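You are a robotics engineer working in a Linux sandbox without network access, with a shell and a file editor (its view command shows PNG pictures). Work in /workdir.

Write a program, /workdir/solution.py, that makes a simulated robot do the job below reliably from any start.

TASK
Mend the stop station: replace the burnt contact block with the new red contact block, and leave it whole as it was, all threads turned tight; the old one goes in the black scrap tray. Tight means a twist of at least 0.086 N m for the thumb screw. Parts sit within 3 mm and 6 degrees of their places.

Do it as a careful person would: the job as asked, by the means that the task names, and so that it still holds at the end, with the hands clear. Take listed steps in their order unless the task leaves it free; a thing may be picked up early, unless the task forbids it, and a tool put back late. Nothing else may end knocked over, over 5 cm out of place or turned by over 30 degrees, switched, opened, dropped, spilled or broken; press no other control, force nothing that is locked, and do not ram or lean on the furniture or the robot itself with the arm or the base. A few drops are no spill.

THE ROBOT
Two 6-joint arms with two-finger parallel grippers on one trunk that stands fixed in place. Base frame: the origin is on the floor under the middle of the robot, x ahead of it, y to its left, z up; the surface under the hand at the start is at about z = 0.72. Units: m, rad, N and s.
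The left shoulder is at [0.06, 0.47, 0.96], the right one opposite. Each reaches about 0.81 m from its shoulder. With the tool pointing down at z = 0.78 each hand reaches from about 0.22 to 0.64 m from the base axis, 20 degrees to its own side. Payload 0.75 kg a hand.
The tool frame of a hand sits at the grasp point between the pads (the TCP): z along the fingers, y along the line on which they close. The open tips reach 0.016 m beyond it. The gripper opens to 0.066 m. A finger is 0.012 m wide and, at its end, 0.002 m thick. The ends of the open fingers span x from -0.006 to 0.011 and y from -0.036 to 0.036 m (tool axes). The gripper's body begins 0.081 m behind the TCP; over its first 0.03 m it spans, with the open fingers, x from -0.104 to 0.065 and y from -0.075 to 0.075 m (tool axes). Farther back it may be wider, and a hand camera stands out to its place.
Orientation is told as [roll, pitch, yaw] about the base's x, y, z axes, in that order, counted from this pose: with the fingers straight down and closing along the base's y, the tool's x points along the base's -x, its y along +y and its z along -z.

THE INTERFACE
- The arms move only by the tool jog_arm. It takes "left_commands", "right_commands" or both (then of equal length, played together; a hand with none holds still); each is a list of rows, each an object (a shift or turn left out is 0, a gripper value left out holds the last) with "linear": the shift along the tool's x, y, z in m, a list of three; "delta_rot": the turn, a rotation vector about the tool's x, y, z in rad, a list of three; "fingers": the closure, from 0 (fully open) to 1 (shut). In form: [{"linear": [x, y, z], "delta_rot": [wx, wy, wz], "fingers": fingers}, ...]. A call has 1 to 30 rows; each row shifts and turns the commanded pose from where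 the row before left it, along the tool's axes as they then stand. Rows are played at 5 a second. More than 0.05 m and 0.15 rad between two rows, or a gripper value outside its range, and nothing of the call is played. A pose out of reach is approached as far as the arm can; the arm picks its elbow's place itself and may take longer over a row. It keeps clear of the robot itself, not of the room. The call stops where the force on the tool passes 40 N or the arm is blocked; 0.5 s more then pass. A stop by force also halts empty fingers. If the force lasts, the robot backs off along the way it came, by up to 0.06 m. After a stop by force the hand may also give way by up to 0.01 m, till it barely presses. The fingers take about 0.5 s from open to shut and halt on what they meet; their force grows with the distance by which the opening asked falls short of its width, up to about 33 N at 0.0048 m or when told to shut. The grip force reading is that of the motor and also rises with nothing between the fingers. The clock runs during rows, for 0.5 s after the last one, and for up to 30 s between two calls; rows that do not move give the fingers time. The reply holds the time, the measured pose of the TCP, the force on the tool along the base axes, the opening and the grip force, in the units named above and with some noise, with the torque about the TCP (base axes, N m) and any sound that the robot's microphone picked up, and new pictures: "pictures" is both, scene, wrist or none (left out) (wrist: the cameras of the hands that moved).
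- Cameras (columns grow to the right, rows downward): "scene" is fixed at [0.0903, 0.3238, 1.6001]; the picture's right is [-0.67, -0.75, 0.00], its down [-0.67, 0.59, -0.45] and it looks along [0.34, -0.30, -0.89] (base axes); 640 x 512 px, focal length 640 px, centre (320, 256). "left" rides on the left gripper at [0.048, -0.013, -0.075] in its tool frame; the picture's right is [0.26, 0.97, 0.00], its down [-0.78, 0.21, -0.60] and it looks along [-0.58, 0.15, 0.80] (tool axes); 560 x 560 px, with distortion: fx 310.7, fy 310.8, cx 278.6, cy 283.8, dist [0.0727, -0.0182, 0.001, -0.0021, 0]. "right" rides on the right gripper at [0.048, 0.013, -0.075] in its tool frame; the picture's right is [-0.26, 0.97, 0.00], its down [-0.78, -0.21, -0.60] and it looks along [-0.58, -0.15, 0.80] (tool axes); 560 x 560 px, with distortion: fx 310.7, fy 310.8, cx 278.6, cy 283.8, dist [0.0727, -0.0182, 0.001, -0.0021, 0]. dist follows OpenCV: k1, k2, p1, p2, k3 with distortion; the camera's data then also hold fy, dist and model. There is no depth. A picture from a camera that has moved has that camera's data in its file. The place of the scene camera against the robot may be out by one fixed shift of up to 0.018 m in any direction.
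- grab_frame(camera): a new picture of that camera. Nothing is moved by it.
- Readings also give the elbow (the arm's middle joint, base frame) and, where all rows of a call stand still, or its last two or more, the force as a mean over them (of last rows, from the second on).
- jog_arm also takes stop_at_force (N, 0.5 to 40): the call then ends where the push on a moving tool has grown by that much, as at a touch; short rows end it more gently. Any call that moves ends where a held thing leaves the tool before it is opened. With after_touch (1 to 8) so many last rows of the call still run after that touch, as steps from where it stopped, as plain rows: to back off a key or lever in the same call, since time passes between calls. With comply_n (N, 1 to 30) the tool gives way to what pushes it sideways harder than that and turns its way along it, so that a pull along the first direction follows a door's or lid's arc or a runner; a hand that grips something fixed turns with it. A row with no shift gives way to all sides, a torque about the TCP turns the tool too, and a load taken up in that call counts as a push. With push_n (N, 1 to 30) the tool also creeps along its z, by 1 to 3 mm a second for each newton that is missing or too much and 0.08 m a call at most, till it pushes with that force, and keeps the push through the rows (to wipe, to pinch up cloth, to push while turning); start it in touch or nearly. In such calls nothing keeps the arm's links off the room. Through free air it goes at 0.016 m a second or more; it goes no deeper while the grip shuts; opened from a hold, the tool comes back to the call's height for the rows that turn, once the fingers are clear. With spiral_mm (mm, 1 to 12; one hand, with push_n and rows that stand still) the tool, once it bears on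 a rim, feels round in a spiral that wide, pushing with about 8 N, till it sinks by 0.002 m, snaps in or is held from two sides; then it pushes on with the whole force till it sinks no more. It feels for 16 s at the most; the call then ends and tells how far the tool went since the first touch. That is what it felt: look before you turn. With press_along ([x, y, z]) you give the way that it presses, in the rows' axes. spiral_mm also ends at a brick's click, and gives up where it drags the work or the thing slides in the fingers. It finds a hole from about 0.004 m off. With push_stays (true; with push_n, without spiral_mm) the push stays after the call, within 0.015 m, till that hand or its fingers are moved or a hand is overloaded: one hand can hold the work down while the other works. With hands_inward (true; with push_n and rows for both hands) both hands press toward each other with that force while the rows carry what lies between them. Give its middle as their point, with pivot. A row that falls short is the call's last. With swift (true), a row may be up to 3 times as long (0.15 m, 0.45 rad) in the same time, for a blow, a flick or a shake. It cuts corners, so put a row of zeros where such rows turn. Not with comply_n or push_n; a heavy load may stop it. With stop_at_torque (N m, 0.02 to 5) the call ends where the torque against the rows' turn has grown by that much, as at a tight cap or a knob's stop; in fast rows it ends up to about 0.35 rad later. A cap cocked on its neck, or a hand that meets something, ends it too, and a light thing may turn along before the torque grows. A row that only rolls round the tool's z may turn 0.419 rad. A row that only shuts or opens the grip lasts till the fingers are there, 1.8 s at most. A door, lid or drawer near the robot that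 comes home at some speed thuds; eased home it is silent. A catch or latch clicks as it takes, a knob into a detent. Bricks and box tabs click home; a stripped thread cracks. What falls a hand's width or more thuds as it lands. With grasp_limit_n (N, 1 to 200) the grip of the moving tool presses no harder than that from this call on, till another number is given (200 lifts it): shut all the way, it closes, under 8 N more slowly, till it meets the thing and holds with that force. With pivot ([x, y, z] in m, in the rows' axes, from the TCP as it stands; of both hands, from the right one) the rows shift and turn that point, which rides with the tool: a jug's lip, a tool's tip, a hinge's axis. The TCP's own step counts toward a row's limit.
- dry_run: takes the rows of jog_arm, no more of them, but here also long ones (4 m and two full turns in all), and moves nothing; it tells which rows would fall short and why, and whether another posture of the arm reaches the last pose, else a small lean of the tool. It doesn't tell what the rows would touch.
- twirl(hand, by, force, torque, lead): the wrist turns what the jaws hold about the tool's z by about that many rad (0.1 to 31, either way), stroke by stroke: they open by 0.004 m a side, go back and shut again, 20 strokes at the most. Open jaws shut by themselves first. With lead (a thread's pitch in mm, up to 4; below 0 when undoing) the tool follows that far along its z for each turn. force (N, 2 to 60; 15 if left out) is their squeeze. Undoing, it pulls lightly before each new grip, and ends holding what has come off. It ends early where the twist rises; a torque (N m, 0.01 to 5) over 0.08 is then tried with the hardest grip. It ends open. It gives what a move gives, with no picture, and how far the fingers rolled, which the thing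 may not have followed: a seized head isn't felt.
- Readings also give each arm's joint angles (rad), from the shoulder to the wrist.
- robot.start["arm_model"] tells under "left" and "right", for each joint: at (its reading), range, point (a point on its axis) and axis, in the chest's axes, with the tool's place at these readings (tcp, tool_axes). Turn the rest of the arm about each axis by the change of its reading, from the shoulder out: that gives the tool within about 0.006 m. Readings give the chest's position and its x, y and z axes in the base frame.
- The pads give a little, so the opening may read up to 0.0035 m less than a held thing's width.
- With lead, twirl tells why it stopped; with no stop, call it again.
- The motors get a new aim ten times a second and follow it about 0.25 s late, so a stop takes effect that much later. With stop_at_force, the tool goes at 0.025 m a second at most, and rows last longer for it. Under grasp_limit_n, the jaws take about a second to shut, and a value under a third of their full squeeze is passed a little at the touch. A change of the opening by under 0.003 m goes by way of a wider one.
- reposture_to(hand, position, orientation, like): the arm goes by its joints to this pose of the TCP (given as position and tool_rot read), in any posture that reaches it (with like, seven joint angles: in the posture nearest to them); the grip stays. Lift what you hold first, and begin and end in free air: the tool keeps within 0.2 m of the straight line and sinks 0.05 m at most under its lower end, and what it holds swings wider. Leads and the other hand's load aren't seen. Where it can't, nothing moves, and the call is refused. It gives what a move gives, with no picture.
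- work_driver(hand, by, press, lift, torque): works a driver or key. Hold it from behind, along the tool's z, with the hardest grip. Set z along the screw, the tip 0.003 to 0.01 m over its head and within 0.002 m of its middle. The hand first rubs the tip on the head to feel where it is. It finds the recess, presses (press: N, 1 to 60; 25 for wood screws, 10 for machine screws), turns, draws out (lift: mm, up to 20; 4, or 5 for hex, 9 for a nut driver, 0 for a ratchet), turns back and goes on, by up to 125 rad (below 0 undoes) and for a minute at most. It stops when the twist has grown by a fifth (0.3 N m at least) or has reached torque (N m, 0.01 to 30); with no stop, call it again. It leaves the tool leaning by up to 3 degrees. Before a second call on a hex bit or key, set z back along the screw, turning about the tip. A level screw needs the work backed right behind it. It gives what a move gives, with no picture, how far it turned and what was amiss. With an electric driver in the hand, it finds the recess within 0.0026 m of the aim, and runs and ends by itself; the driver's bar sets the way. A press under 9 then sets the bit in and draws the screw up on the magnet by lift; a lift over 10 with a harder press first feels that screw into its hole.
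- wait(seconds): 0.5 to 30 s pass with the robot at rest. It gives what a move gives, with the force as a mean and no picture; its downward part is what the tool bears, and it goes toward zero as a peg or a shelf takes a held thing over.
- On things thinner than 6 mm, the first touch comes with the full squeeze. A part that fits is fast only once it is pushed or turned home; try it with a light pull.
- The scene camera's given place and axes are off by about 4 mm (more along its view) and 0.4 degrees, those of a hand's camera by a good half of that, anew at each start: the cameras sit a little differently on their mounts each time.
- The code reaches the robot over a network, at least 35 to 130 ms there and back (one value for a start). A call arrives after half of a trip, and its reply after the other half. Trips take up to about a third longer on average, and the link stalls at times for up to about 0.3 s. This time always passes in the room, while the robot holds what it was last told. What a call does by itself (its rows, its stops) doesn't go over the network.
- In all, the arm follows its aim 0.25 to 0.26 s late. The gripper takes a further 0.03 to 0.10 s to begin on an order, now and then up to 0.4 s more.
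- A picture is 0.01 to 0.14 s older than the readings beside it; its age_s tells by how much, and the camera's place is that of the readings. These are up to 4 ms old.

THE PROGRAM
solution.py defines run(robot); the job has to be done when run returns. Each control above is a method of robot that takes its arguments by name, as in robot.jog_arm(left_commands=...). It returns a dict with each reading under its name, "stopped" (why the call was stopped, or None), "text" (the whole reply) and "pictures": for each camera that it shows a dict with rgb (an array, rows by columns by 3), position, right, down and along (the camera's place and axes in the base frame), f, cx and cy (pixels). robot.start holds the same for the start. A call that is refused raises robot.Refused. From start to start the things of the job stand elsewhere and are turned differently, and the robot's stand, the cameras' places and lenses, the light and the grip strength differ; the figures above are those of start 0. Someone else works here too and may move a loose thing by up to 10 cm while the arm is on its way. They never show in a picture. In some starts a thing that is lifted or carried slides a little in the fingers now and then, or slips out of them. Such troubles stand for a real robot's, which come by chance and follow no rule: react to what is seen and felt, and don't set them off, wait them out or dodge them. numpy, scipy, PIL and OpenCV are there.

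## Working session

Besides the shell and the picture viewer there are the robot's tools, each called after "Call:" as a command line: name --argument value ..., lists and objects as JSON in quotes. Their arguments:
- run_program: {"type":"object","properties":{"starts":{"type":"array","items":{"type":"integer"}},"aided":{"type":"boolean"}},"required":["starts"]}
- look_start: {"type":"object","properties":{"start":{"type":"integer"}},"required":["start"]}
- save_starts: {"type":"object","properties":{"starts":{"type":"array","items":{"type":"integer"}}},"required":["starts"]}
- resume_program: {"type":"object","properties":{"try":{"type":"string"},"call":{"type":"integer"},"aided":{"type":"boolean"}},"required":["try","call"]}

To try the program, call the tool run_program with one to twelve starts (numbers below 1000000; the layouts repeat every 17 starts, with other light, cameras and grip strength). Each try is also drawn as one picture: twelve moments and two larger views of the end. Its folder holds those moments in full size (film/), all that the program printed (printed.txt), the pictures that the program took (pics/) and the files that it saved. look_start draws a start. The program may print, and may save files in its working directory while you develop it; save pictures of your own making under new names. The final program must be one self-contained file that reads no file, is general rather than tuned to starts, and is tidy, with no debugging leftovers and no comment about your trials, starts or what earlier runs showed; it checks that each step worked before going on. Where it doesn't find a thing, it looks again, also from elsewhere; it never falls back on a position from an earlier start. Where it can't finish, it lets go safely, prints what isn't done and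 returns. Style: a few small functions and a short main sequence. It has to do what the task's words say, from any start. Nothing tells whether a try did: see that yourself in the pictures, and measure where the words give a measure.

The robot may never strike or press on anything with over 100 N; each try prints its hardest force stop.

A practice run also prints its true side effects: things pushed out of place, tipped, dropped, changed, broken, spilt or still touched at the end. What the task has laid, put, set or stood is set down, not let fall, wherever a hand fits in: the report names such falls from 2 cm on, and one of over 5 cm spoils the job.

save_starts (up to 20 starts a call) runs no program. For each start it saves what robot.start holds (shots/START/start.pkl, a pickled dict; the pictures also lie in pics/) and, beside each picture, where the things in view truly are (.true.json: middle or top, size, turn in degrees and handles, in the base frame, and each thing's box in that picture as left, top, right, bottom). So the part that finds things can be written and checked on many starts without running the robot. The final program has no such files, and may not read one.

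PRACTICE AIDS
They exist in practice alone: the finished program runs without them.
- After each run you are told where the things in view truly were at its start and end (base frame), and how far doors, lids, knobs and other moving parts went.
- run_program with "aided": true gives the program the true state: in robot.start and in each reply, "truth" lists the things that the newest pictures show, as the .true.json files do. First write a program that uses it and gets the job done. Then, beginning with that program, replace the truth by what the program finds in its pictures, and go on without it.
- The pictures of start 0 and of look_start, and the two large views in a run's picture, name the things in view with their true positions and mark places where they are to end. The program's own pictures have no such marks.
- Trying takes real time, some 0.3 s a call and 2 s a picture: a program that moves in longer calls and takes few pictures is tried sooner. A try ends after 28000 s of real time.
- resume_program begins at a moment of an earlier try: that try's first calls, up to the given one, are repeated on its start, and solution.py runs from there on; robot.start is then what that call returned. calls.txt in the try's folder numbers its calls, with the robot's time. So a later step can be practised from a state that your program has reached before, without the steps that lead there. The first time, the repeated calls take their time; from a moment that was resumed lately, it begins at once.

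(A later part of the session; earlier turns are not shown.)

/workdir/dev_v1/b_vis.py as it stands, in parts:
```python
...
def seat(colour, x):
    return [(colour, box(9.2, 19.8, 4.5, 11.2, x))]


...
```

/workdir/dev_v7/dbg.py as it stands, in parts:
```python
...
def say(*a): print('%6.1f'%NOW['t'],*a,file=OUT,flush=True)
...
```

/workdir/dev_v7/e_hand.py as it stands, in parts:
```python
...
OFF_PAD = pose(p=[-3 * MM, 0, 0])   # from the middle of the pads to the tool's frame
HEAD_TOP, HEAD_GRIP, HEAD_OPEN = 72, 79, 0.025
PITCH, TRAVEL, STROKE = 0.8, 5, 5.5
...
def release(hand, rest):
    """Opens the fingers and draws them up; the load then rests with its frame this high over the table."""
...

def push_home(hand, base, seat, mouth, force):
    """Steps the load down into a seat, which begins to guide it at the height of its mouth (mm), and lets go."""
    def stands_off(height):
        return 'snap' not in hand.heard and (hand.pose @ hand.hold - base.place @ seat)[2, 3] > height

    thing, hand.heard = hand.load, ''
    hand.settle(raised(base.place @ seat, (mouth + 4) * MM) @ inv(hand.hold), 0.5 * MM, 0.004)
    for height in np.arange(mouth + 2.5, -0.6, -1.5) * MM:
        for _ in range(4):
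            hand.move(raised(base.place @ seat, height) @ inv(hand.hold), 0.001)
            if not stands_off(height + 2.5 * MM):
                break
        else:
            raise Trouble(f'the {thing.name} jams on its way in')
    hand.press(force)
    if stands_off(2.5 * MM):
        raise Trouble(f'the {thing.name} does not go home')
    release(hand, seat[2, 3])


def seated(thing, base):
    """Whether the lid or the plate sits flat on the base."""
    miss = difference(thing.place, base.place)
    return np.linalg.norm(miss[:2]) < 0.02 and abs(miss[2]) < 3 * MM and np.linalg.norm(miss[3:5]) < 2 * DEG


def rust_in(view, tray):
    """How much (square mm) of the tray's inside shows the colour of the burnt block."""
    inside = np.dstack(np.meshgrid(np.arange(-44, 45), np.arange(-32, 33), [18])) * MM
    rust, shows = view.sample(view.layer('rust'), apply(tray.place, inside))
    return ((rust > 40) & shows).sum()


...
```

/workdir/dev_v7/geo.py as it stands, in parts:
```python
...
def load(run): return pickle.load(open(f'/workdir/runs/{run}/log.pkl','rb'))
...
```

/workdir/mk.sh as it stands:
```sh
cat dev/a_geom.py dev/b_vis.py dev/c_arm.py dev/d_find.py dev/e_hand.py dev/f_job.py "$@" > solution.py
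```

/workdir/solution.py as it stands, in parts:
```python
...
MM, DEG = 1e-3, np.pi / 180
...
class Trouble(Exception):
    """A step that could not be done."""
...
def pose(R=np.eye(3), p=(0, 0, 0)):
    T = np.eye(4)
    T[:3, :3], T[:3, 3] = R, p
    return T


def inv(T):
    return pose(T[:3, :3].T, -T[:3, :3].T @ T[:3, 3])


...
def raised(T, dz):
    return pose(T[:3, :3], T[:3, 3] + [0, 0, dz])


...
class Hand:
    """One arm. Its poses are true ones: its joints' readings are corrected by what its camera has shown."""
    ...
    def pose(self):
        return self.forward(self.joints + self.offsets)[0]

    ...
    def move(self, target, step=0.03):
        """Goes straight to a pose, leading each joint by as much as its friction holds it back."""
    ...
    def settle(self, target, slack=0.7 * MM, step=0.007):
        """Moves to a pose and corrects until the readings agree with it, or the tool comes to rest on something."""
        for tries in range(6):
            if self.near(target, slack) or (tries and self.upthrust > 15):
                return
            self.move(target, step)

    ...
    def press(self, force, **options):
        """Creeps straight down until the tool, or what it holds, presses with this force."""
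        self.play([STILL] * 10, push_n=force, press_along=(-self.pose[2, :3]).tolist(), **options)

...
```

```bash
cd /workdir; cat dev/a_geom.py dev/b_vis.py
```

```text
"""Mends the stop station: opens it, swaps the burnt contact block for the new one, and closes it again."""
from dataclasses import dataclass, replace
from itertools import product

import cv2
import numpy as np
from scipy.ndimage import gaussian_filter1d, map_coordinates
from scipy.optimize import least_squares
from scipy.spatial.transform import Rotation

MM, DEG = 1e-3, np.pi / 180
TABLE = 0.72
DOWN = np.diag([-1.0, 1.0, -1.0])


class Trouble(Exception):
    """A step that could not be done."""


# ---------------------------------------------------------------- geometry

def rot(v):
    return Rotation.from_rotvec(v).as_matrix()


def rotvec(R):
    return Rotation.from_matrix(R).as_rotvec()


def pose(R=np.eye(3), p=(0, 0, 0)):
    T = np.eye(4)
    T[:3, :3], T[:3, 3] = R, p
    return T


def inv(T):
    return pose(T[:3, :3].T, -T[:3, :3].T @ T[:3, 3])


def apply(T, points):
    return np.asarray(points) @ T[:3, :3].T + T[:3, 3]


def nudged(T, x):
    """T shifted by x[:3] and turned about its own origin by x[3:], both in the outer axes."""
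    return pose(rot(x[3:]) @ T[:3, :3], T[:3, 3] + x[:3])


def difference(A, B):
    """The nudge that takes B to A."""
    return np.r_[A[:3, 3] - B[:3, 3], rotvec(A[:3, :3] @ B[:3, :3].T)]


def raised(T, dz):
    return pose(T[:3, :3], T[:3, 3] + [0, 0, dz])


def turned(T, angle):
    return T @ pose(rot([0, 0, angle]))


def on_table(x, y, yaw):
    return pose(rot([0, 0, yaw]), [x, y, TABLE])


def yaw_of(T):
    return np.arctan2(-T[0, 1], T[1, 1])


def wrap(angle, period=2 * np.pi):
    return (angle + period / 2) % period - period / 2


def upright(p, yaw):
    """The tool at p, fingers straight down."""
    return pose(rot([0, 0, yaw]) @ DOWN, p)


def lathe(x, y, profile, n=32):
    """Points of an upright round body; all in mm, the profile as (radius, height) pairs."""
    a = np.arange(n) * 2 * np.pi / n
    return MM * np.vstack([np.c_[x + r * np.cos(a), y + r * np.sin(a), np.full(n, z)] for r, z in profile])


def box(half_x, half_y, z0, z1, x=0, y=0, bevel=0):
    """Corners of a box with bevelled edges; all in mm."""
    signs = np.array([[a, b, c] for a in (-1, 1) for b in (-1, 1) for c in (-1, 1)])
    halves = np.array([half_x, half_y, (z1 - z0) / 2]) - (bevel * (1 - np.eye(3)) if bevel else np.zeros((1, 3)))
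    return MM * ((halves[:, None] * signs).reshape(-1, 3) + [x, y, (z0 + z1) / 2])

# ---------------------------------------------------------------- shapes of the things
# A shape is a list of convex parts (colour, points); a part without a colour only hides others.
# The station's parts share one frame: on the table under the middle of the lid, x toward the blue button.

SCREWS = [(-95, -26), (-95, 26), (95, 26), (95, -26)]
RED_SEATS, SEAT_FLOOR, SEAT_RIM = (-67, -33), 4, 11
BUTTON = [(12.2, 66.3), (12.2, 73.65), (11.3, 75.2)]
MUSHROOM = [(13.2, 66.6), (18.7, 73.7), (18.7, 81.4), (17.7, 82.4), (10.2, 86.2)]
LID = ([('yellow', box(104.9, 35.9, 23.65, 57)), ('red', lathe(-50, 0, MUSHROOM)),
        ('green', lathe(0, 0, BUTTON)), ('blue', lathe(50, 0, BUTTON))]
       + [(None, lathe(x, y, [(8, 57), (8, 77)], 12)) for x, y in SCREWS])
PLATE = ([('white', box(81.85, 28.95, 34.4, 37.8))]
         + [('shade', lathe(x, 0, [(9, 37.8), (9, 40.1)])) for x in (-50, 0, 50)]
         + [(None, box(2.5, 13, 37.8, 48.5, x)) for x in (-25, 25)])
BOSSES = ([('white', lathe(x, y, [(6.2, 22.1)], 20)) for x, y in SCREWS]
          + [('shade', lathe(x, y, [(3, 21.3)], 16)) for x, y in SCREWS])
TRAY = [('dark', box(50, 37.5, 0, 24, bevel=2))]
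BURNT = [('rust', box(6.9, 16.9, 0, 28, bevel=1.2))]


def block(colour, x=0, foot=0):
    return ([(colour, box(6.9, 16.9, foot, foot + 28, x, bevel=1.2)), ('white', box(3.5, 4.5, foot + 28, foot + 30, x))]
            + [('yellow', lathe(x, y, [(3.15, foot + 28.2)], 16)) for y in (-11.5, 11.5)])


def block_faces(shape):
    """A block's shape and grip when it stands on its foot, lies on its side and stands on its end."""
    for axes in (np.eye(3), [[0, 1, 0], [0, 0, 1], [1, 0, 0]], [[-1, 0, 0], [0, 0, 1], [0, 1, 0]]):
        parts = [(colour, points @ np.transpose(axes)) for colour, points in shape]
        low, size = parts[0][1].min(0), np.ptp(parts[0][1], axis=0)
        yield dict(shape=[(colour, points - low - size * [0.5, 0.5, 0]) for colour, points in parts],
                   width=size[0] - MM, opening=size[0] + 9 * MM, height=max(size[2] / MM + 1, 19))


def open_base(sound=(), hidden=()):
    """The base with sound red blocks in some seats, and blocks that only hide in others."""
    blocks = [('blue', 50), ('green', 2)] + [('red', x) for x in sound]
    seats = blocks[:2] + [('red', x) for x in RED_SEATS]
    return (BOSSES + [part for colour, x in blocks for part in block(colour, x, SEAT_FLOOR)]
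            + [(colour, box(9.2, 19.8, 4.5, 11.2, x)) for colour, x in seats]
            + [(None, box(7, 17, SEAT_FLOOR, 34, x)) for x in hidden]
            + [(None, lathe(x, y, [(3, 4), (3, 42)], 8)) for x, y in ((25, -23), (-25, 23))])


def finger_edges(gap):
    """Short pieces of the fingertips' outline, in the tool frame."""
    pieces, t = [], np.linspace(0.15, 0.9, 8)[:, None]
    for s in (-1, 1):
        front, back, outer = np.array([[7.9, 0, 16.4], [-1.55, -0.2 * s, 16], [7.63, 2.5 * s, 16.4]])
        for a, b in ((front, back), (back, back + [-8.5, 2.2 * s, -25]), (outer + [5.2, 10.3 * s, -25], outer)):
            pieces.append(np.stack([a + t * (b - a), a + (t + 0.01 * s) * (b - a)], 1) * MM + [0, s * gap / 2, 0])
    return np.concatenate(pieces)


def finger_bodies(gap):
    """Convex bodies that cover the fingers, in the tool frame."""
    blade = [[9, -0.5, 17], [-3, -0.5, 17], [9, 3, 17], [-26, 3, -55], [22, 30, -50], [26, 4, -45], [-15, 30, -55]]
    root = [[24, 3, -25], [24, 32, -30], [-30, 3, -60], [-30, 40, -60], [30, 3, -62], [30, 40, -62]]
    return [(np.array(b) * MM + [0, gap / 2, 0]) * [1, s, 1] for s in (-1, 1) for b in (blade, root)]


# ---------------------------------------------------------------- seeing

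HUES = {
    'yellow': lambda r, g, b: np.minimum(r - b, 1.5 * (g - b)),
    'red': lambda r, g, b: r - 1.4 * g,
    'rust': lambda r, g, b: 1.5 * np.minimum(r - g, 2 * (r - g) - 2 * abs(g - b)),
    'green': lambda r, g, b: np.minimum(g - r, 1.5 * (g - b)),
    'blue': lambda r, g, b: b - r,
}
GREYS = {
    'dark': lambda r, g, b: 110 - np.maximum(np.maximum(r, g), b),
    'white': lambda r, g, b: np.minimum(np.minimum(r, g), b),
    'shade': lambda r, g, b: 255 - np.minimum(np.minimum(r, g), b),
}


def hull(points):
    """Indices and flat coordinates of the outline of points in a camera's frame."""
    flat = points[:, :2] / np.maximum(points[:, 2:], 0.004)
    order = cv2.convexHull(flat.astype(np.float32), returnPoints=False)[:, 0]
    return order, flat[order]


def within(polygon, points, margin):
    side = np.roll(polygon, -1, 0) - polygon
    out = side[:, ::-1] * [1, -1] / (np.linalg.norm(side, axis=1)[:, None] + 1e-12)
    return (points @ out.T < (polygon * out).sum(1) + margin).all(-1)


class View:
    """A picture with its camera's pose, and the bodies (in the camera's frame) that cover a part of it."""

    def __init__(self, picture):
        self.rgb = picture['rgb'].astype(np.float32)
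        axes = np.column_stack([picture['right'], picture['down'], picture['along']])
        self.camera = pose(Rotation.from_matrix(axes).as_matrix(), picture['position'])
        self.focal = np.array([picture['f'], picture.get('fy', picture['f'])])
        self.centre = np.array([picture['cx'], picture['cy']])
        self.dist = np.array(picture.get('dist', np.zeros(5)), float)
        self.covers, self.layers = [], {}

    def layer(self, colour):
        """How strongly each pixel has this colour."""
        if colour not in self.layers:
            gain = np.sqrt(220 / (self.rgb.max(2) + 20)) if colour in HUES else 1     # evens out light and shade
            self.layers[colour] = np.maximum({**HUES, **GREYS}[colour](*np.moveaxis(self.rgb, 2, 0)), 0) * gain
        return self.layers[colour]

    def pixels(self, local):
        """Where points in the camera's frame show."""
        x, y = np.moveaxis(local[..., :2] / np.maximum(local[..., 2:], 0.004), -1, 0)
        k1, k2, p1, p2, k3 = self.dist
        r = np.minimum(x * x + y * y, 3)
        g = 1 + r * (k1 + r * (k2 + r * k3))
        bent = [x * g + 2 * p1 * x * y + p2 * (r + 2 * x * x), y * g + 2 * p2 * x * y + p1 * (r + 2 * y * y)]
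        return np.stack(bent, -1) * self.focal + self.centre

    def shows(self, local):
        """Which points in the camera's frame are in the picture and not covered."""
        pixels, flat = self.pixels(local), local[..., :2] / np.maximum(local[..., 2:], 0.004)
        shows = (local[..., 2] > 0.02) & (pixels > 6).all(-1) & (pixels < np.array(self.rgb.shape[1::-1]) - 7).all(-1)
        for body in self.covers:
            shows &= ~within(hull(body)[1], flat, 4 / self.focal[0])
        return shows

    def sample(self, image, points):
        """An image's values at a grid of points in the room, and which of them show."""
        local = apply(inv(self.camera), points)
        return cv2.remap(image, self.pixels(local).astype(np.float32), None, cv2.INTER_LINEAR), self.shows(local)

    def normals(self, pieces):
        pixels = self.pixels(pieces)
        along = pixels[:, 1] - pixels[:, 0]
        return pixels[:, 0], along[:, ::-1] * [1, -1] / (np.linalg.norm(along, axis=1)[:, None] + 1e-12)

    def edges(self, colour, pixels, normals, reach):
        """The steps out of this colour near the pixels, along the normals, and which are clear."""
        t = np.arange(-reach - 3, reach + 3.01, 0.5)
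        line = pixels[:, None] + t[:, None] * normals[:, None]
        side = (normals[:, ::-1] * [1, -1])[:, None]
        profile = sum(map_coordinates(self.layer(colour), (line + k * side).T[::-1], order=1, mode='nearest').T
                      for k in (-1, 0, 1)) / 3
        fall = -2 * gaussian_filter1d(profile, 1.6, axis=1, order=1, mode='nearest')
        outermost = 1 / (1 + (profile / 80) ** 2) if colour in HUES else 1          # not the step from light to shade
        i, k = np.arange(len(pixels)), 6 + (fall * outermost * np.exp(-0.5 * (t / reach) ** 2))[:, 6:-6].argmax(1)
        for _ in range(3):
            k = k - 1 + np.argmax([fall[i, k - 1], fall[i, k], fall[i, k + 1]], 0)
        a, b, c = fall[i, k - 1], fall[i, k], fall[i, k + 1]
        offset = t[k] + 0.25 * np.clip((a - c) / np.minimum(a - 2 * b + c, -1e-6), -2, 2)
        return pixels + offset[:, None] * normals, b > 5


def outline(view, shape, to_camera):
    """For each coloured part, the points of its outline that show: (colour, points, pixels, normals)."""
    hulls, tops = [hull(apply(to_camera, points)) for _, points in shape], [points[:, 2].max() for _, points in shape]
    for k, (colour, points) in enumerate(shape):
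        if colour is None:
            continue
        order, flat = hulls[k]
        count = np.clip(np.linalg.norm(np.roll(flat, -1, 0) - flat, axis=1) * view.focal[0] / 4, 1, 90).astype(int)
        a, b = points[np.repeat(order, count)], points[np.repeat(np.roll(order, -1), count)]
        t = np.concatenate([(np.arange(n) + 0.5) / n for n in count])[:, None]
        pieces = np.stack([a + t * (b - a), a + (t + 0.01) * (b - a)], 1)
        local = apply(to_camera, pieces)
        shows, flat = view.shows(local[:, 0]), local[:, 0, :2] / local[:, 0, 2:]
        for j, (other, _) in enumerate(shape):
            under = shows & ((pieces[:, 0, 2] < tops[j] - MM) | (other == colour))
            if j != k and under.any():
                shows[under] = ~within(hulls[j][1], flat[under], 3 / view.focal[0])
        if shows.any():
            yield colour, pieces[shows, 0], *view.normals(local[shows])


def robust_step(misses, x, spread, scale):
    """One Gauss-Newton step on pixel misses that ignores outliers; x is held to 0 by `spread`."""
    r = misses(x)
    J = np.array([(misses(x + step) - r) / 1e-6 for step in 1e-6 * np.eye(len(x))]).T
    weight, prior = 0.25 / (scale ** 2 + r ** 2), 1 / spread ** 2
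    return x - np.linalg.solve(J.T @ (J * weight[:, None]) + np.diag(prior), J.T @ (weight * r) + prior * x)


def fit(view, shape, place, spread, reach=16):
    """Fits a shape's outline to the picture, within `spread` of a place. Gives the share that matches, and the pose."""
    x, to_camera = np.zeros(6), inv(view.camera)
    while reach > 1.9:
        found = [(points, normals, *view.edges(colour, pixels, normals, round(reach)), [len(points)] * len(points))
                 for colour, points, pixels, normals in outline(view, shape, to_camera @ nudged(place, x))]
        if sum(part[3].sum() for part in found) < 12:
            return 0, place
        points, normals, targets, clear, sizes = map(np.concatenate, zip(*found))

        def misses(x):
            return ((view.pixels(apply(to_camera @ nudged(place, x), points)) - targets) * normals).sum(1) * clear

        for _ in range(3):
            x = robust_step(misses, x, spread, max(0.5, reach / 4))
        reach *= 0.75
    slack = 0.8 + 0.15 * MM * view.focal[0] / apply(to_camera @ place, points)[:, 2]
    return np.average(clear & (abs(misses(x)) < slack), weights=sizes ** -0.5), nudged(place, x)


def refit(view, shape, place, spread):
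    """Like fit, but where the match is poor it also starts from places round about."""
    best = fit(view, shape, place, spread)
    for a in np.arange(6) * np.pi / 3:
        if best[0] < 0.68:
            other = fit(view, shape, nudged(place, 6 * MM * np.r_[np.cos(a), np.sin(a), 0, 0, 0, 0]), spread)
            best = other if other[0] > best[0] + 0.03 else best
    return best


def true_mount(view, mount, gap):
    """The share of the fingertips' outline that matches, and the camera's place on the hand that they tell."""
    pieces, x = finger_edges(gap), np.zeros(3)
    for reach in (18, 14, 12, 9, 6, 4, 3):
        pixels, normals = view.normals(apply(inv(mount), pieces - x))
        targets, clear = view.edges('dark', pixels, -normals, reach)

        def misses(x):
            return ((view.pixels(apply(inv(mount), pieces[:, 0] - x)) - targets) * normals).sum(1) * clear

        for _ in range(3):
            x = robust_step(misses, x, np.full(3, 4 * MM), reach / 6)
    return np.mean(clear & (abs(misses(x)) < 0.7)), pose(p=x) @ mount


def stamp(flat):
    """A convex figure (corners in cells) as a mask centred on the cell (0, 0)."""
    k = int(abs(flat).max()) + 4
    mask = np.zeros((2 * k + 1, 2 * k + 1), np.uint8)
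    return cv2.fillConvexPoly(mask, cv2.convexHull(np.round((flat + k) * 16).astype(np.int32)), 1, shift=4)


def contrast(values, shows, flat):
    """For a convex figure (corners in cells) laid on each cell of a map: how much it stands out from its border."""
    shift = np.round(flat.mean(0)).astype(int)
    inside = stamp(flat - shift)
    ring = cv2.dilate(inside, np.ones((5, 5), np.uint8)) - inside
    a, b, seen_a, seen_b = (cv2.filter2D(np.float32(image), -1, mask / mask.sum())
                            for image in (values * shows, shows) for mask in (inside, ring))
    score = np.tanh((a / (seen_a + 0.01) - b / (seen_b + 0.01)) / 70) * np.minimum(seen_a, seen_b)
    return np.roll(score, -shift[::-1], (0, 1))


def search(view, shape, middle, radius, turns, others=()):
    """The few level poses, round a point and beside other things, at which the shape's top faces stand out best."""
    span = max(np.linalg.norm(points[:, :2], axis=1).max() for _, points in shape)
    cell = 2 * MM if span < 0.05 else 3.5 * MM
    parts = [(colour, points) for colour, points in shape if colour and np.ptp(points[:, 0]) > 3.5 * cell]
    steps = np.arange(-radius - span - 5 * cell, radius + span + 5 * cell, cell)
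    grid = np.dstack(np.meshgrid(steps, steps, [0.0])) + middle
    maps = [view.sample(view.layer(colour), grid + [0, 0, points[:, 2].max()]) for colour, points in parts]
    sight = (view.camera[:3, 3] - middle) / (view.camera[2, 3] - middle[2])
    scores = np.zeros((len(turns), *grid.shape[:2]), np.float32)
    for score, turn in zip(scores, turns):
        for (_, points), (values, shows) in zip(parts, maps):
            flat = (points @ rot([0, 0, turn]).T + sight * (points[:, 2:].max() - points[:, 2:]))[:, :2] / cell
            score += contrast(values, shows, flat) / len(parts)
    allowed = [np.linalg.norm(grid - middle, axis=2) < radius] + [other.beside(grid) for other in others]
    best = scores.max(0) * np.all(allowed, 0)
    for _ in range(3):
        i = np.unravel_index(best.argmax(), best.shape)
        if best[i] > 0.2:
            yield pose(rot([0, 0, turns[scores[:, i[0], i[1]].argmax()]]), grid[i])
        best[np.linalg.norm(grid - grid[i], axis=2) < 0.02] = 0
```

```bash
cd /workdir; ls runs | tail -20; cat runs/060*1066*/printed.txt; ls runs/060*1066*
```

```text
057_start1021
057_start1023
057_start1024
057_start1032
057_start1038
057_start1040
058_start1023
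059_start1023
060_start1054
060_start1055
060_start1056
060_start1057
060_start1058
060_start1059
060_start1060
060_start1061
060_start1062
060_start1063
060_start1064
060_start1066
Trouble: the new block jams on its way in
Trouble: the base is not where it was
Trouble: the base is nowhere to be seen
Trouble: the base is nowhere to be seen
Trouble: the left hand was stopped in row 6 (left hand): the held thing left the tool; the commanded pose is now the measured one
Done.
calls.txt
film
film.png
pics
printed.txt
solution.py
```

```bash
cd /workdir; wc -l runs/060_start1066/calls.txt; head -c 600 runs/060_start1066/calls.txt; echo; grep -n -i "snap\|pop\|thud\|stopped" runs/060_start1066/calls.txt | head -30; ls runs/060_start1066/pics | wc -l; grep -n -B3 -A25 "jams" runs/046_start353/log.txt | head -120
```

```text
945 runs/060_start1066/calls.txt
1 2.6 s jog_arm
2 6.3 s jog_arm
3 6.4 s grab_frame
4 9.4 s jog_arm
5 12.2 s jog_arm
6 13.2 s jog_arm
7 15.1 s jog_arm
8 16.0 s jog_arm
9 19.7 s jog_arm
10 20.6 s jog_arm
11 23.4 s jog_arm
12 24.3 s jog_arm
13 27.2 s jog_arm
14 28.2 s jog_arm
15 29.1 s jog_arm
16 30.6 s jog_arm
17 34.4 s jog_arm
18 41.2 s jog_arm
19 43.0 s jog_arm
20 44.0 s jog_arm
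21 46.4 s jog_arm
22 47.3 s jog_arm
23 50.1 s jog_arm
24 51.1 s jog_arm
25 53.4 s jog_arm
26 54.4 s jog_arm
27 56.1 s jog_arm
28 57.1 s jog_arm
29 60.4 s jog_arm
30 66.9 s jog_arm
31 73.5 s jog_arm
32 75.2 s jog_arm
33 75.3 s grab_frame
34 80.2 s jog
396
184- 826.7     move [ 0.1 -1.7  2.8 -0.  -0.3 -0.2] [-4.9, 1.7, 15.5]
185- 828.0     move [ 0.5 -1.7  2.7 -0.5 -0.1 -0.3] [-7.0, 3.8, 19.7]
186- 829.0     move [ 0.5 -1.9  2.7 -0.3 -0.1  0. ] [-10.0, 6.9, 22.7]
187: 829.0 TROUBLE the new block jams on its way in | gaps (0.0129, 0.0)
188- 837.1   held 84 l new block 0.97 kept gap 12.9 
189- 837.1   look 84 l base 0.98 [ 0.5  0.   0.   0.  -0.2 -0.1] at [0.381 0.117 0.721] -97 
190- 839.7   held 85 l new block 0.91 kept gap 12.9 
191- 839.7   look 85 l base 0.95 [-0.2  0.2  0.1 -0.   0.1  0. ] at [0.38  0.117 0.721] -97 
192- 841.9   held 86 l new block 0.99 kept gap 12.9 
193- 841.9   look 86 l base 0.96 [ 0.   0.2  0.1  0.   0.1 -0. ] at [0.38  0.118 0.721] -97 
194- 849.2     move [ 0.6 -0.4  0.9 -0.2 -0.2  0.2] [0.3, 0.9, 1.8]
195- 850.4     move [ 0.5 -0.2  0.6 -0.2 -0.2  0.2] [-0.2, 0.5, 2.9]
196- 851.3     move [-0.5  0.4 -0.9  0.1  0.2 -0.1] [-7.3, 6.9, 3.8]
197- 852.7     move [ 0.3 -0.1  0.  -0.  -0.  -0.1] [-2.3, 2.7, 3.0]
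198- 854.0     move [-0.4  0.4 -1.2  0.1  0.2  0.2] [-0.2, -1.0, 3.6]
199- 855.4     move [-0.   0.3  0.  -0.2 -0.   0.2] [-1.3, 0.6, 0.2]
200- 857.0     ! left snap 
201- 857.0     move [ 0.   0.2 -0.3 -0.1 -0.   0. ] [-5.3, 5.6, 6.2]
202- 859.5   press left 10 [ 0.3 -0.1 -0.4  0.  -0.  -0.1] [-9.2, 8.0, 15.5] z 4.7
203- 862.5 STEP 14 fit_plate [] real 845 cpu 35
204- 870.3   look 87 l plate 1.00 [ 0.1 -0.5  0.2 -0.1 -0.  -0. ] at [0.432 0.583 0.688] -142 
205- 872.3   look 88 l plate 1.00 [-0.1  0.4 -0.1  0.1  0.1  0.1] at [0.432 0.583 0.688] -142 
206- 876.2   look 89 l plate 0.95 [ 0.4  0.1 -0.1 -0.  -0.2 -0.1] at [0.432 0.584 0.687] -142 
207- 877.5   grasp left plate gap 55.2 off [ 0.6  0.2  0.1 -0.2 -0.2  0.1] lean 0
208- 882.1   held 90 l plate 1.00 kept gap 55.2 
209- 893.1   held 91 l plate 0.97 kept gap 55.2 
210- 893.1   look 91 l base 0.98 [-0.3 -0.4 -0.2  0.   0.7  0. ] at [0.38  0.117 0.721] -97 
211- 896.5   held 92 l plate 1.00 [ 0.4 -0.7 -0.6  0.3  0.1  0. ] gap 55.2 
212- 896.5   look 92 l base 1.00 [0. 0. 0. 0. 0. 0.] at [0.38  0.117 0.721] -97 
```

```bash
cd /workdir; sed -n 165,187p runs/046_start353/log.txt; for f in $(ls -d runs/04[679]*/log.txt runs/05*/log.txt 2>/dev/null | head -14); do echo $f; awk '/STEP 13/,/STEP 14/' $f | grep -E "move|press|snap" | tail -9; done
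```

```text
 782.7   rust_in 414 view 76
 782.7 STEP 13 fit_new [] real 774 cpu 32
 792.3   look 77 l new block 0.91 [-0.5 -0.  -0.  -0.  -0.  -0. ] at [0.474 0.149 0.72 ] -66 
 794.5   look 78 l new block 0.88 [ 0.1  0.   0.2 -0.  -0.   0.2] at [0.474 0.149 0.72 ] -66 
 797.7   look 79 l new block 0.87 [ 0.2 -0.3  0.2 -0.  -0.  -0.3] at [0.474 0.149 0.72 ] -66 
 798.7   grasp left new block gap 12.9 off [ 0.3  0.1  0.4 -0.1  0.   0.1] lean 0
 803.8   held 80 l new block 0.96 [-0.3  0.8 -0.7 -0.4 -0.2 -0.2] gap 12.9 
 811.5   held 81 l new block 0.95 kept gap 12.9 
 811.5   look 81 l base 0.97 [-0.1  1.1  0.2 -0.  -0.2  0.2] at [0.38  0.117 0.721] -97 
 814.5   held 82 l new block 0.94 [ 0.5 -0.1  2.   0.1 -0.2 -0.2] gap 12.9 
 814.5   look 82 l base 0.96 [-0.1  0.1  0.1 -0.   0.1 -0.1] at [0.38  0.117 0.721] -97 
 816.7   held 83 l new block 0.98 kept gap 12.9 
 816.7   look 83 l base 0.96 [-0.  -0.2 -0.1 -0.   0.   0. ] at [0.38  0.117 0.721] -97 
 818.8     move [-0.6 -0.5 -1.2 -0.2  0.2 -0.1] [-7.2, 5.6, 3.6]
 819.7     move [ 0.7  0.1  0.4 -0.  -0.1  0. ] [-0.5, 0.1, 0.6]
 821.5     move [ 1.4 -0.4  0.6 -0.1 -0.3 -0. ] [-2.2, 2.5, 4.1]
 822.6     move [-0.1 -1.8  1.5 -0.5  0.1  0.2] [-0.5, -0.6, 3.2]
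 824.0     move [ 0.  -1.5  1.4 -0.2 -0.2  0.2] [-1.5, 2.0, 8.7]
 825.1     move [ 0.  -1.6  2.9 -0.  -0.3 -0.1] [-9.1, 5.6, 11.2]
 826.7     move [ 0.1 -1.7  2.8 -0.  -0.3 -0.2] [-4.9, 1.7, 15.5]
 828.0     move [ 0.5 -1.7  2.7 -0.5 -0.1 -0.3] [-7.0, 3.8, 19.7]
 829.0     move [ 0.5 -1.9  2.7 -0.3 -0.1  0. ] [-10.0, 6.9, 22.7]
 829.0 TROUBLE the new block jams on its way in | gaps (0.0129, 0.0)
runs/046_start340/log.txt
 858.6     move [ 1.5 -0.7  0.2 -0.2 -0.4  0.2] [-2.7, 2.7, 2.6]
 860.2     move [ 0.9  0.2 -0.   0.1 -0.2 -0. ] [-2.2, 1.5, 3.0]
 861.4     move [ 0.5  0.3 -0.5  0.1 -0.2 -0. ] [1.1, -0.5, 4.1]
 862.7     move [-0.6  0.5 -1.3  0.3  0.1 -0. ] [-5.2, 4.4, 2.8]
 863.7     move [-0.2 -0.6  0.6 -0.2  0.2 -0.1] [-2.9, 1.1, 3.3]
 865.5     move [-0.6 -0.4 -0.4 -0.   0.1 -0. ] [-2.0, 1.8, 4.0]
 866.9     ! left snap 
 866.9     move [-0.  -0.3 -0.4  0.1  0.1 -0. ] [-7.1, 4.6, 5.7]
 869.5   press left 10 [ 0.3 -0.1 -0.2 -0.  -0.1 -0.1] [-10.8, 7.5, 18.3] z 3.7
runs/046_start341/log.txt
 897.4     move [ 0.2 -0.9  0.7 -0.3 -0.2 -0.1] [-3.0, 3.1, 2.7]
 898.3     move [-0.1  0.1 -0.5  0.2 -0.  -0.2] [-6.5, 7.5, 2.1]
 900.3     move [-0.3  0.  -0.4 -0.1 -0.  -0. ] [1.3, -2.0, 4.1]
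 901.9     move [ 0.   1.  -0.9  0.3 -0.1  0.1] [-5.4, 7.1, 3.4]
 903.2     move [-0.1 -0.1 -0.5  0.1 -0.1  0.2] [-2.8, 3.1, 3.9]
 904.6     move [-0.   0.3 -0.7 -0.   0.1 -0.2] [-0.9, 0.9, 3.3]
 905.9     ! left snap 
 905.9     move [ 0.2  0.2 -0.1  0.   0.1 -0.2] [-3.5, 3.5, 4.1]
 908.5   press left 10 [ 0.3 -0.2 -0.2 -0.1 -0.   0.1] [-6.6, 10.4, 16.7] z 4.5
runs/046_start343/log.txt
 958.6   press left 4 [ 0.2 -0.4  0.1 -0.1 -0.  -0.1] [-6.5, 11.5, 7.5] z 2.1
runs/046_start344/log.txt
1017.8     move [ 0.9 -1.5  1.8 -0.1 -0.1 -0. ] [-7.5, 10.2, 8.7]
1019.6     move [ 1.2 -1.8  3.1 -0.2 -0.2 -0. ] [3.8, -4.1, 9.8]
1020.9     move [ 1.8 -2.2  3.2 -0.3 -0.3 -0. ] [5.2, -6.9, 10.8]
1023.7     move [ 1.3 -1.4  2.8 -0.8 -0.7  0. ] [6.9, -9.1, 11.3]
1025.3     ! left snap 
1025.3     move [-1.2  1.9 -3.4  0.2  0.2  0.2] [0.3, -1.1, 8.9]
1026.7     move [-1.2  1.8 -1.9  0.7  0.4  0.1] [-5.5, 6.6, 7.5]
1030.7     move [-1.5  2.  -0.5  0.3  0.3 -0. ] [6.8, -7.9, 1.1]
1033.3   press left 10 [ 0.3 -0.2 -0.1 -0.1 -0.1  0. ] [-1.0, 0.4, 11.9] z 5.1
runs/046_start346/log.txt
 932.3     move [ 0.3  0.  -0.5 -0.  -0.2  0.1] [1.0, 0.7, 3.5]
 933.9     move [ 1.1  0.  -1.   0.1  0.1  0.1] [-8.8, 4.8, 1.6]
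 936.3     move [-0.3  0.3 -1.5 -0.   0.   0.1] [11.3, -7.3, -6.5]
 938.7     move [ 1.8 -0.1  1.1  0.1 -0.5  0.2] [-7.7, 4.6, 1.4]
 941.1     move [-0.6 -1.   1.7 -0.3  0.1 -0.2] [-2.2, 1.3, 4.1]
 942.5     move [ 0.3 -0.3  1.1 -0.2  0.   0.1] [-5.2, 3.1, 6.2]
 944.2     ! left snap 
 944.2     move [ 0.2 -0.  -0.8  0.3 -0.2  0.2] [-1.2, 1.1, 4.2]
 946.8   press left 10 [ 0.2 -0.  -0.3 -0.1 -0.1 -0.1] [-1.2, 1.4, 13.0] z 3.7
runs/046_start348/log.txt
1057.2     move [-1.5  1.7 -2.1  0.1 -0.1 -0.1] [-4.1, 3.6, 2.3]
1058.5     move [-0.9  1.2 -0.8  0.2  0.2 -0.2] [-8.5, 6.0, 2.7]
1059.7     move [-0.8 -0.6 -0.2 -0.1  0.2  0.1] [-9.1, 7.1, 3.4]
1061.7     move [-0.1 -0.3 -1.  -0.1  0.  -0. ] [-1.0, 0.9, 2.4]
1063.3     move [ 0.6 -0.1  0.3 -0.  -0.1  0.3] [1.6, -1.5, 2.0]
1065.1     move [ 0.2  0.2 -0.2 -0.1 -0.2  0.3] [1.7, -1.2, 3.7]
1066.1     ! left snap 
1066.1     move [ 0.1 -0.2  0.1 -0.1  0.  -0.3] [-8.1, 5.9, 3.9]
1068.7   press left 10 [ 0.5 -0.1 -0.7 -0.  -0.  -0. ] [-7.9, 5.0, 11.9] z 3.6
runs/046_start350/log.txt
1046.8     move [ 0.2  1.4 -2.2  0.3 -0.1  0.4] [-5.5, 7.2, 3.5]
1049.7     move [ 0.6 -2.4  1.4 -0.3 -0.1  0.1] [2.2, -4.9, -1.5]
1053.9     move [ 0.1  1.3 -0.9  0.1 -0.3 -0.4] [-1.0, 0.0, 4.6]
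1055.5     move [ 0.3  1.  -0.6  0.1  0.2  0.1] [-6.3, 9.6, 2.9]
1056.9     move [0.5 0.9 0.2 0.1 0.2 0.1] [-3.9, 5.4, 6.3]
1058.2     ! left snap 
1058.2     move [ 0.1  0.2 -1.7  0.  -0.1  0.2] [-0.5, 2.6, 3.3]
1061.0     move [ 0.   0.1 -0.5  0.1 -0.   0.3] [-2.6, 4.3, -1.8]
1063.7   press left 10 [ 0.2 -0.3 -0.1 -0.  -0.  -0.1] [-7.6, 10.8, 11.6] z 3.8
runs/046_start351/log.txt
 964.7     move [-0.3 -0.  -0.6  0.1 -0.   0.1] [1.5, -2.0, 2.0]
 965.9     move [-0.1 -0.3 -0.4 -0.   0.   0. ] [-1.0, 0.5, 3.4]
 966.8     move [ 1.2 -0.2  0.5 -0.3 -0.1  0. ] [1.2, -0.7, 4.3]
 967.8     move [ 1.   0.3  0.2 -0.  -0.  -0.1] [0.6, -0.9, 3.2]
 969.2     move [ 0.  -0.4 -0.  -0.2 -0.1 -0.1] [2.7, -2.7, 3.8]
 970.8     move [ 0.1  0.6 -1.1  0.2 -0.1  0.4] [-4.6, 5.2, 2.4]
 971.6     move [-0.1  0.2  0.4  0.1 -0.  -0. ] [-6.7, 7.0, 2.7]
 974.2     ! left snap 
 974.2   press left 10 [ 0.6 -0.1 -1.4  0.   0.  -0.1] [-6.5, 7.0, 12.4] z 3.8
runs/046_start352/log.txt
 927.2     move [-0.8 -0.1  1.2  0.  -0.1  0. ] [2.6, -3.0, 1.4]
 928.8     move [-0.5  0.9 -0.2 -0.1  0.4 -0. ] [-4.3, 3.0, 2.9]
 929.9     move [-0.4  0.5 -0.9  0.1  0.1  0. ] [-5.0, 4.4, 3.8]
 930.9     move [ 0.9 -0.8  0.8 -0.2 -0.3 -0.2] [-2.6, 2.6, 5.9]
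 932.4     move [ 0.4 -0.1 -0.2 -0.1 -0.2 -0.1] [-1.7, 1.7, 4.1]
 933.4     move [ 0.   0.3 -0.2 -0.  -0.  -0.2] [-2.4, 2.9, 1.8]
 934.4     move [ 0.3  0.3  0.2 -0.   0.1  0.4] [-5.7, 4.8, 5.8]
 937.0     ! left snap 
 937.0   press left 10 [ 0.2 -0.3 -0.9  0.1 -0.1 -0.1] [-7.6, 5.5, 14.9] z 4.0
runs/046_start353/log.txt
 849.2     move [ 0.6 -0.4  0.9 -0.2 -0.2  0.2] [0.3, 0.9, 1.8]
 850.4     move [ 0.5 -0.2  0.6 -0.2 -0.2  0.2] [-0.2, 0.5, 2.9]
 851.3     move [-0.5  0.4 -0.9  0.1  0.2 -0.1] [-7.3, 6.9, 3.8]
 852.7     move [ 0.3 -0.1  0.  -0.  -0.  -0.1] [-2.3, 2.7, 3.0]
 854.0     move [-0.4  0.4 -1.2  0.1  0.2  0.2] [-0.2, -1.0, 3.6]
 855.4     move [-0.   0.3  0.  -0.2 -0.   0.2] [-1.3, 0.6, 0.2]
 857.0     ! left snap 
 857.0     move [ 0.   0.2 -0.3 -0.1 -0.   0. ] [-5.3, 5.6, 6.2]
 859.5   press left 10 [ 0.3 -0.1 -0.4  0.  -0.  -0.1] [-9.2, 8.0, 15.5] z 4.7
runs/046_start354/log.txt
 854.0     move [-0.4 -0.6 -0.3 -0.   0.1 -0.4] [1.5, -1.9, 4.2]
 855.2     move [-0.8 -0.2 -0.1  0.   0.  -0. ] [0.2, -1.6, 3.4]
 857.0     move [ 0.6 -1.  -1.3 -0.1 -0.3 -0.1] [-4.1, 2.1, 3.1]
 858.6     move [-0.1  0.1  0.3  0.   0.1  0.1] [2.2, -2.0, -1.2]
 860.9     move [ 0.1  0.8 -0.7  0.   0.   0.2] [0.6, -0.3, 3.8]
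 862.5     move [ 0.2  0.3 -1.   0.   0.1 -0.2] [-6.2, 6.6, 4.1]
 863.8     move [ 0.1  0.2  0.3  0.2  0.  -0.1] [-1.4, 1.8, 2.1]
 866.4     ! left snap 
 866.4   press left 10 [ 0.5 -0.1 -2.3 -0.2 -0.2  0.1] [-1.1, 2.0, 15.3] z 3.8
runs/046_start356/log.txt
 988.3     move [-0.9  0.3 -0.9  0.1  0.3 -0.2] [-8.6, 8.7, 3.1]
 989.3     move [-0.7  0.2  0.6 -0.   0.2 -0.1] [-6.7, 6.7, 1.6]
 990.9     move [ 0.9 -1.2  0.2 -0.2 -0.1  0.2] [-8.6, 9.6, 3.2]
 993.1     move [ 0.6 -0.4 -0.5 -0.  -0.2  0.1] [-3.7, 3.7, 4.3]
 994.1     move [ 0.4 -0.3 -0.2 -0.1 -0.2 -0.2] [1.8, -1.4, 3.1]
 995.5     move [-0.2  0.3 -0.6 -0.2  0.1  0.1] [-8.3, 9.7, 2.4]
 996.5     move [ 0.3  0.5  0.7 -0.1 -0.   0.1] [-7.8, 10.4, 2.4]
 999.1     ! left snap 
 999.1   press left 10 [ 0.1 -0.8 -2.4  0.1  0.1 -0.1] [-10.2, 11.6, 12.4] z 2.9
runs/047_start358/log.txt
 952.4     move [ 0.6  0.   0.6 -0.2 -0.2  0.5] [1.7, -2.4, 4.0]
 953.6     move [-0.8  1.5 -0.8  0.4  0.3 -0.1] [-3.7, 5.3, 3.6]
 955.0     move [-0.   1.5 -0.9  0.4  0.1  0.5] [-3.8, 4.6, 2.9]
 956.0     move [ 0.2  0.2 -0.   0.  -0.1  0.2] [-2.0, 2.7, 3.5]
 957.0     move [ 0.  -0.  -0.8 -0.2  0.2 -0.3] [-1.8, 1.6, 4.1]
 958.0     move [-0.3  0.4 -0.4 -0.   0.2 -0.2] [-3.4, 3.8, 2.8]
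 959.0     ! left snap 
 959.0     move [ 0.1  0.2 -0.4  0.1  0.1  0.3] [-3.6, 5.3, 5.0]
 961.6   press left 10 [ 0.1 -0.2 -0.1  0.  -0.1 -0. ] [-5.9, 8.0, 13.8] z 4.0
runs/047_start359/log.txt
 962.0     move [ 0.  -0.5 -0.3 -0.1 -0.2 -0.3] [10.9, -12.2, -6.2]
 965.4     move [ 0.   0.2  1.3 -0.1 -0.1 -0.1] [-7.9, 7.4, 2.7]
 966.8     move [ 0.8 -0.6  0.3 -0.1 -0.1 -0.1] [-8.5, 9.0, 3.9]
 968.9     move [ 0.4 -1.1  1.2 -0.1 -0.2  0.6] [4.1, -3.8, 5.8]
 970.3     move [-0.2  0.8 -1.4 -0.1  0.  -0.2] [-2.7, 2.1, 3.7]
 971.8     move [ 0.2  0.4 -0.5  0.2  0.3 -0.1] [-8.5, 10.0, 3.9]
 974.0     ! left snap 
 974.0     move [ 0.6  0.4 -0.   0.1 -0.1  0. ] [7.4, -7.0, -2.2]
 976.6   press left 10 [ 0.8 -0.9 -0.1 -0.3 -0.2 -0.1] [0.8, -0.5, 12.3] z 4.6
```

```bash
cd /workdir; python3 - <<'E'
s=open('dev/e_hand.py').read()
a=s.index('def push_home'); b=s.index('def seated')
new='''def push_home(hand, base, seat, mouth, force):
    """Steps the load down into a seat, which begins to guide it at the height of its mouth (mm), and lets go."""
    def over_seat(level):
        return raised(base.place @ seat, level * MM) @ inv(hand.hold)

    def height():
        return 0 if 'snap' in hand.heard else (hand.pose - over_seat(0))[2, 3] / MM

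    def sinks_to(level):
        hand.move(over_seat(level), 0.001)
        return height() < level + SEAT_SLACK

    def slips_in():
        """Eases off the push on a stuck load. Gives whether it has gone home after all."""
        free = height() + 2
        for _ in range(10):
            if SEAT_SLACK < height() < free:
                hand.move(raised(hand.pose, 2.5 * MM), 0.001)
        return height() < SEAT_SLACK

    hand.heard = ''
    hand.settle(over_seat(mouth + 4), 0.5 * MM, 0.004)
    if all(any(sinks_to(level) for _ in range(4)) for level in np.arange(mouth + 2.5, -0.6, -1.5)):
        hand.press(force)
    if height() > SEAT_SLACK:
        if not slips_in():
            raise Trouble(f'the {hand.load.name} jams on its way in')
        hand.press(force)
    release(hand, seat[2, 3])


'''
s=s[:a]+new+s[b:]
s=s.replace('''HEAD_TOP, HEAD_GRIP''','''SEAT_SLACK = 2.5                    # by how much, mm, a load may stand over its aim on the way into a seat
HEAD_TOP, HEAD_GRIP''',1)
open('dev/e_hand.py','w').write(s)
E
cat > tmp/opt.py <<'E'

# injected jams of the new block; the kind goes by the start
_ph=push_home
INJ={'n':0}
def push_home(hand,base,seat,mouth,force):
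    if hand.load.name!='new block' or INJ['n']>=3: return _ph(hand,base,seat,mouth,force)
    k=INJ['n']; INJ['n']+=1
    kind=int(abs(hand.robot.start['right_position'][0])*1e4)%2
    off=[(3.2,0),(0,3.5),(2.2,0)][k]
    if k==2 and kind:
        say('INJECT false jam: seat 4.5 mm too low, snap told late')
        note=Hand.note; mv=Hand.move; st={'snap':False,'late':False}
        def n2(self,reply):
            r=note(self,reply)
            if 'snap' in self.heard: st['snap']=True; self.heard=''
            if st['late'] and st['snap']: self.heard='snap'
            return r
        def m2(self,target,step=.03):
            if abs((target-self.pose)[2,3]-2.5e-3)<1e-7: st['late']=True
            return mv(self,target,step)
        Hand.note,Hand.move=n2,m2
        try: return _ph(hand,base,raised(seat,-4.5e-3),mouth+4.5,force)
        finally: Hand.note,Hand.move=note,mv
    say('INJECT offset',off)
    return _ph(hand,base,seat@pose(p=[off[0]*1e-3,off[1]*1e-3,0]),mouth,force)
E
sh mk.sh dev/dbg.py tmp/opt.py; python3 -c "import ast;ast.parse(open('solution.py').read())"
```

```text
(no output)
```

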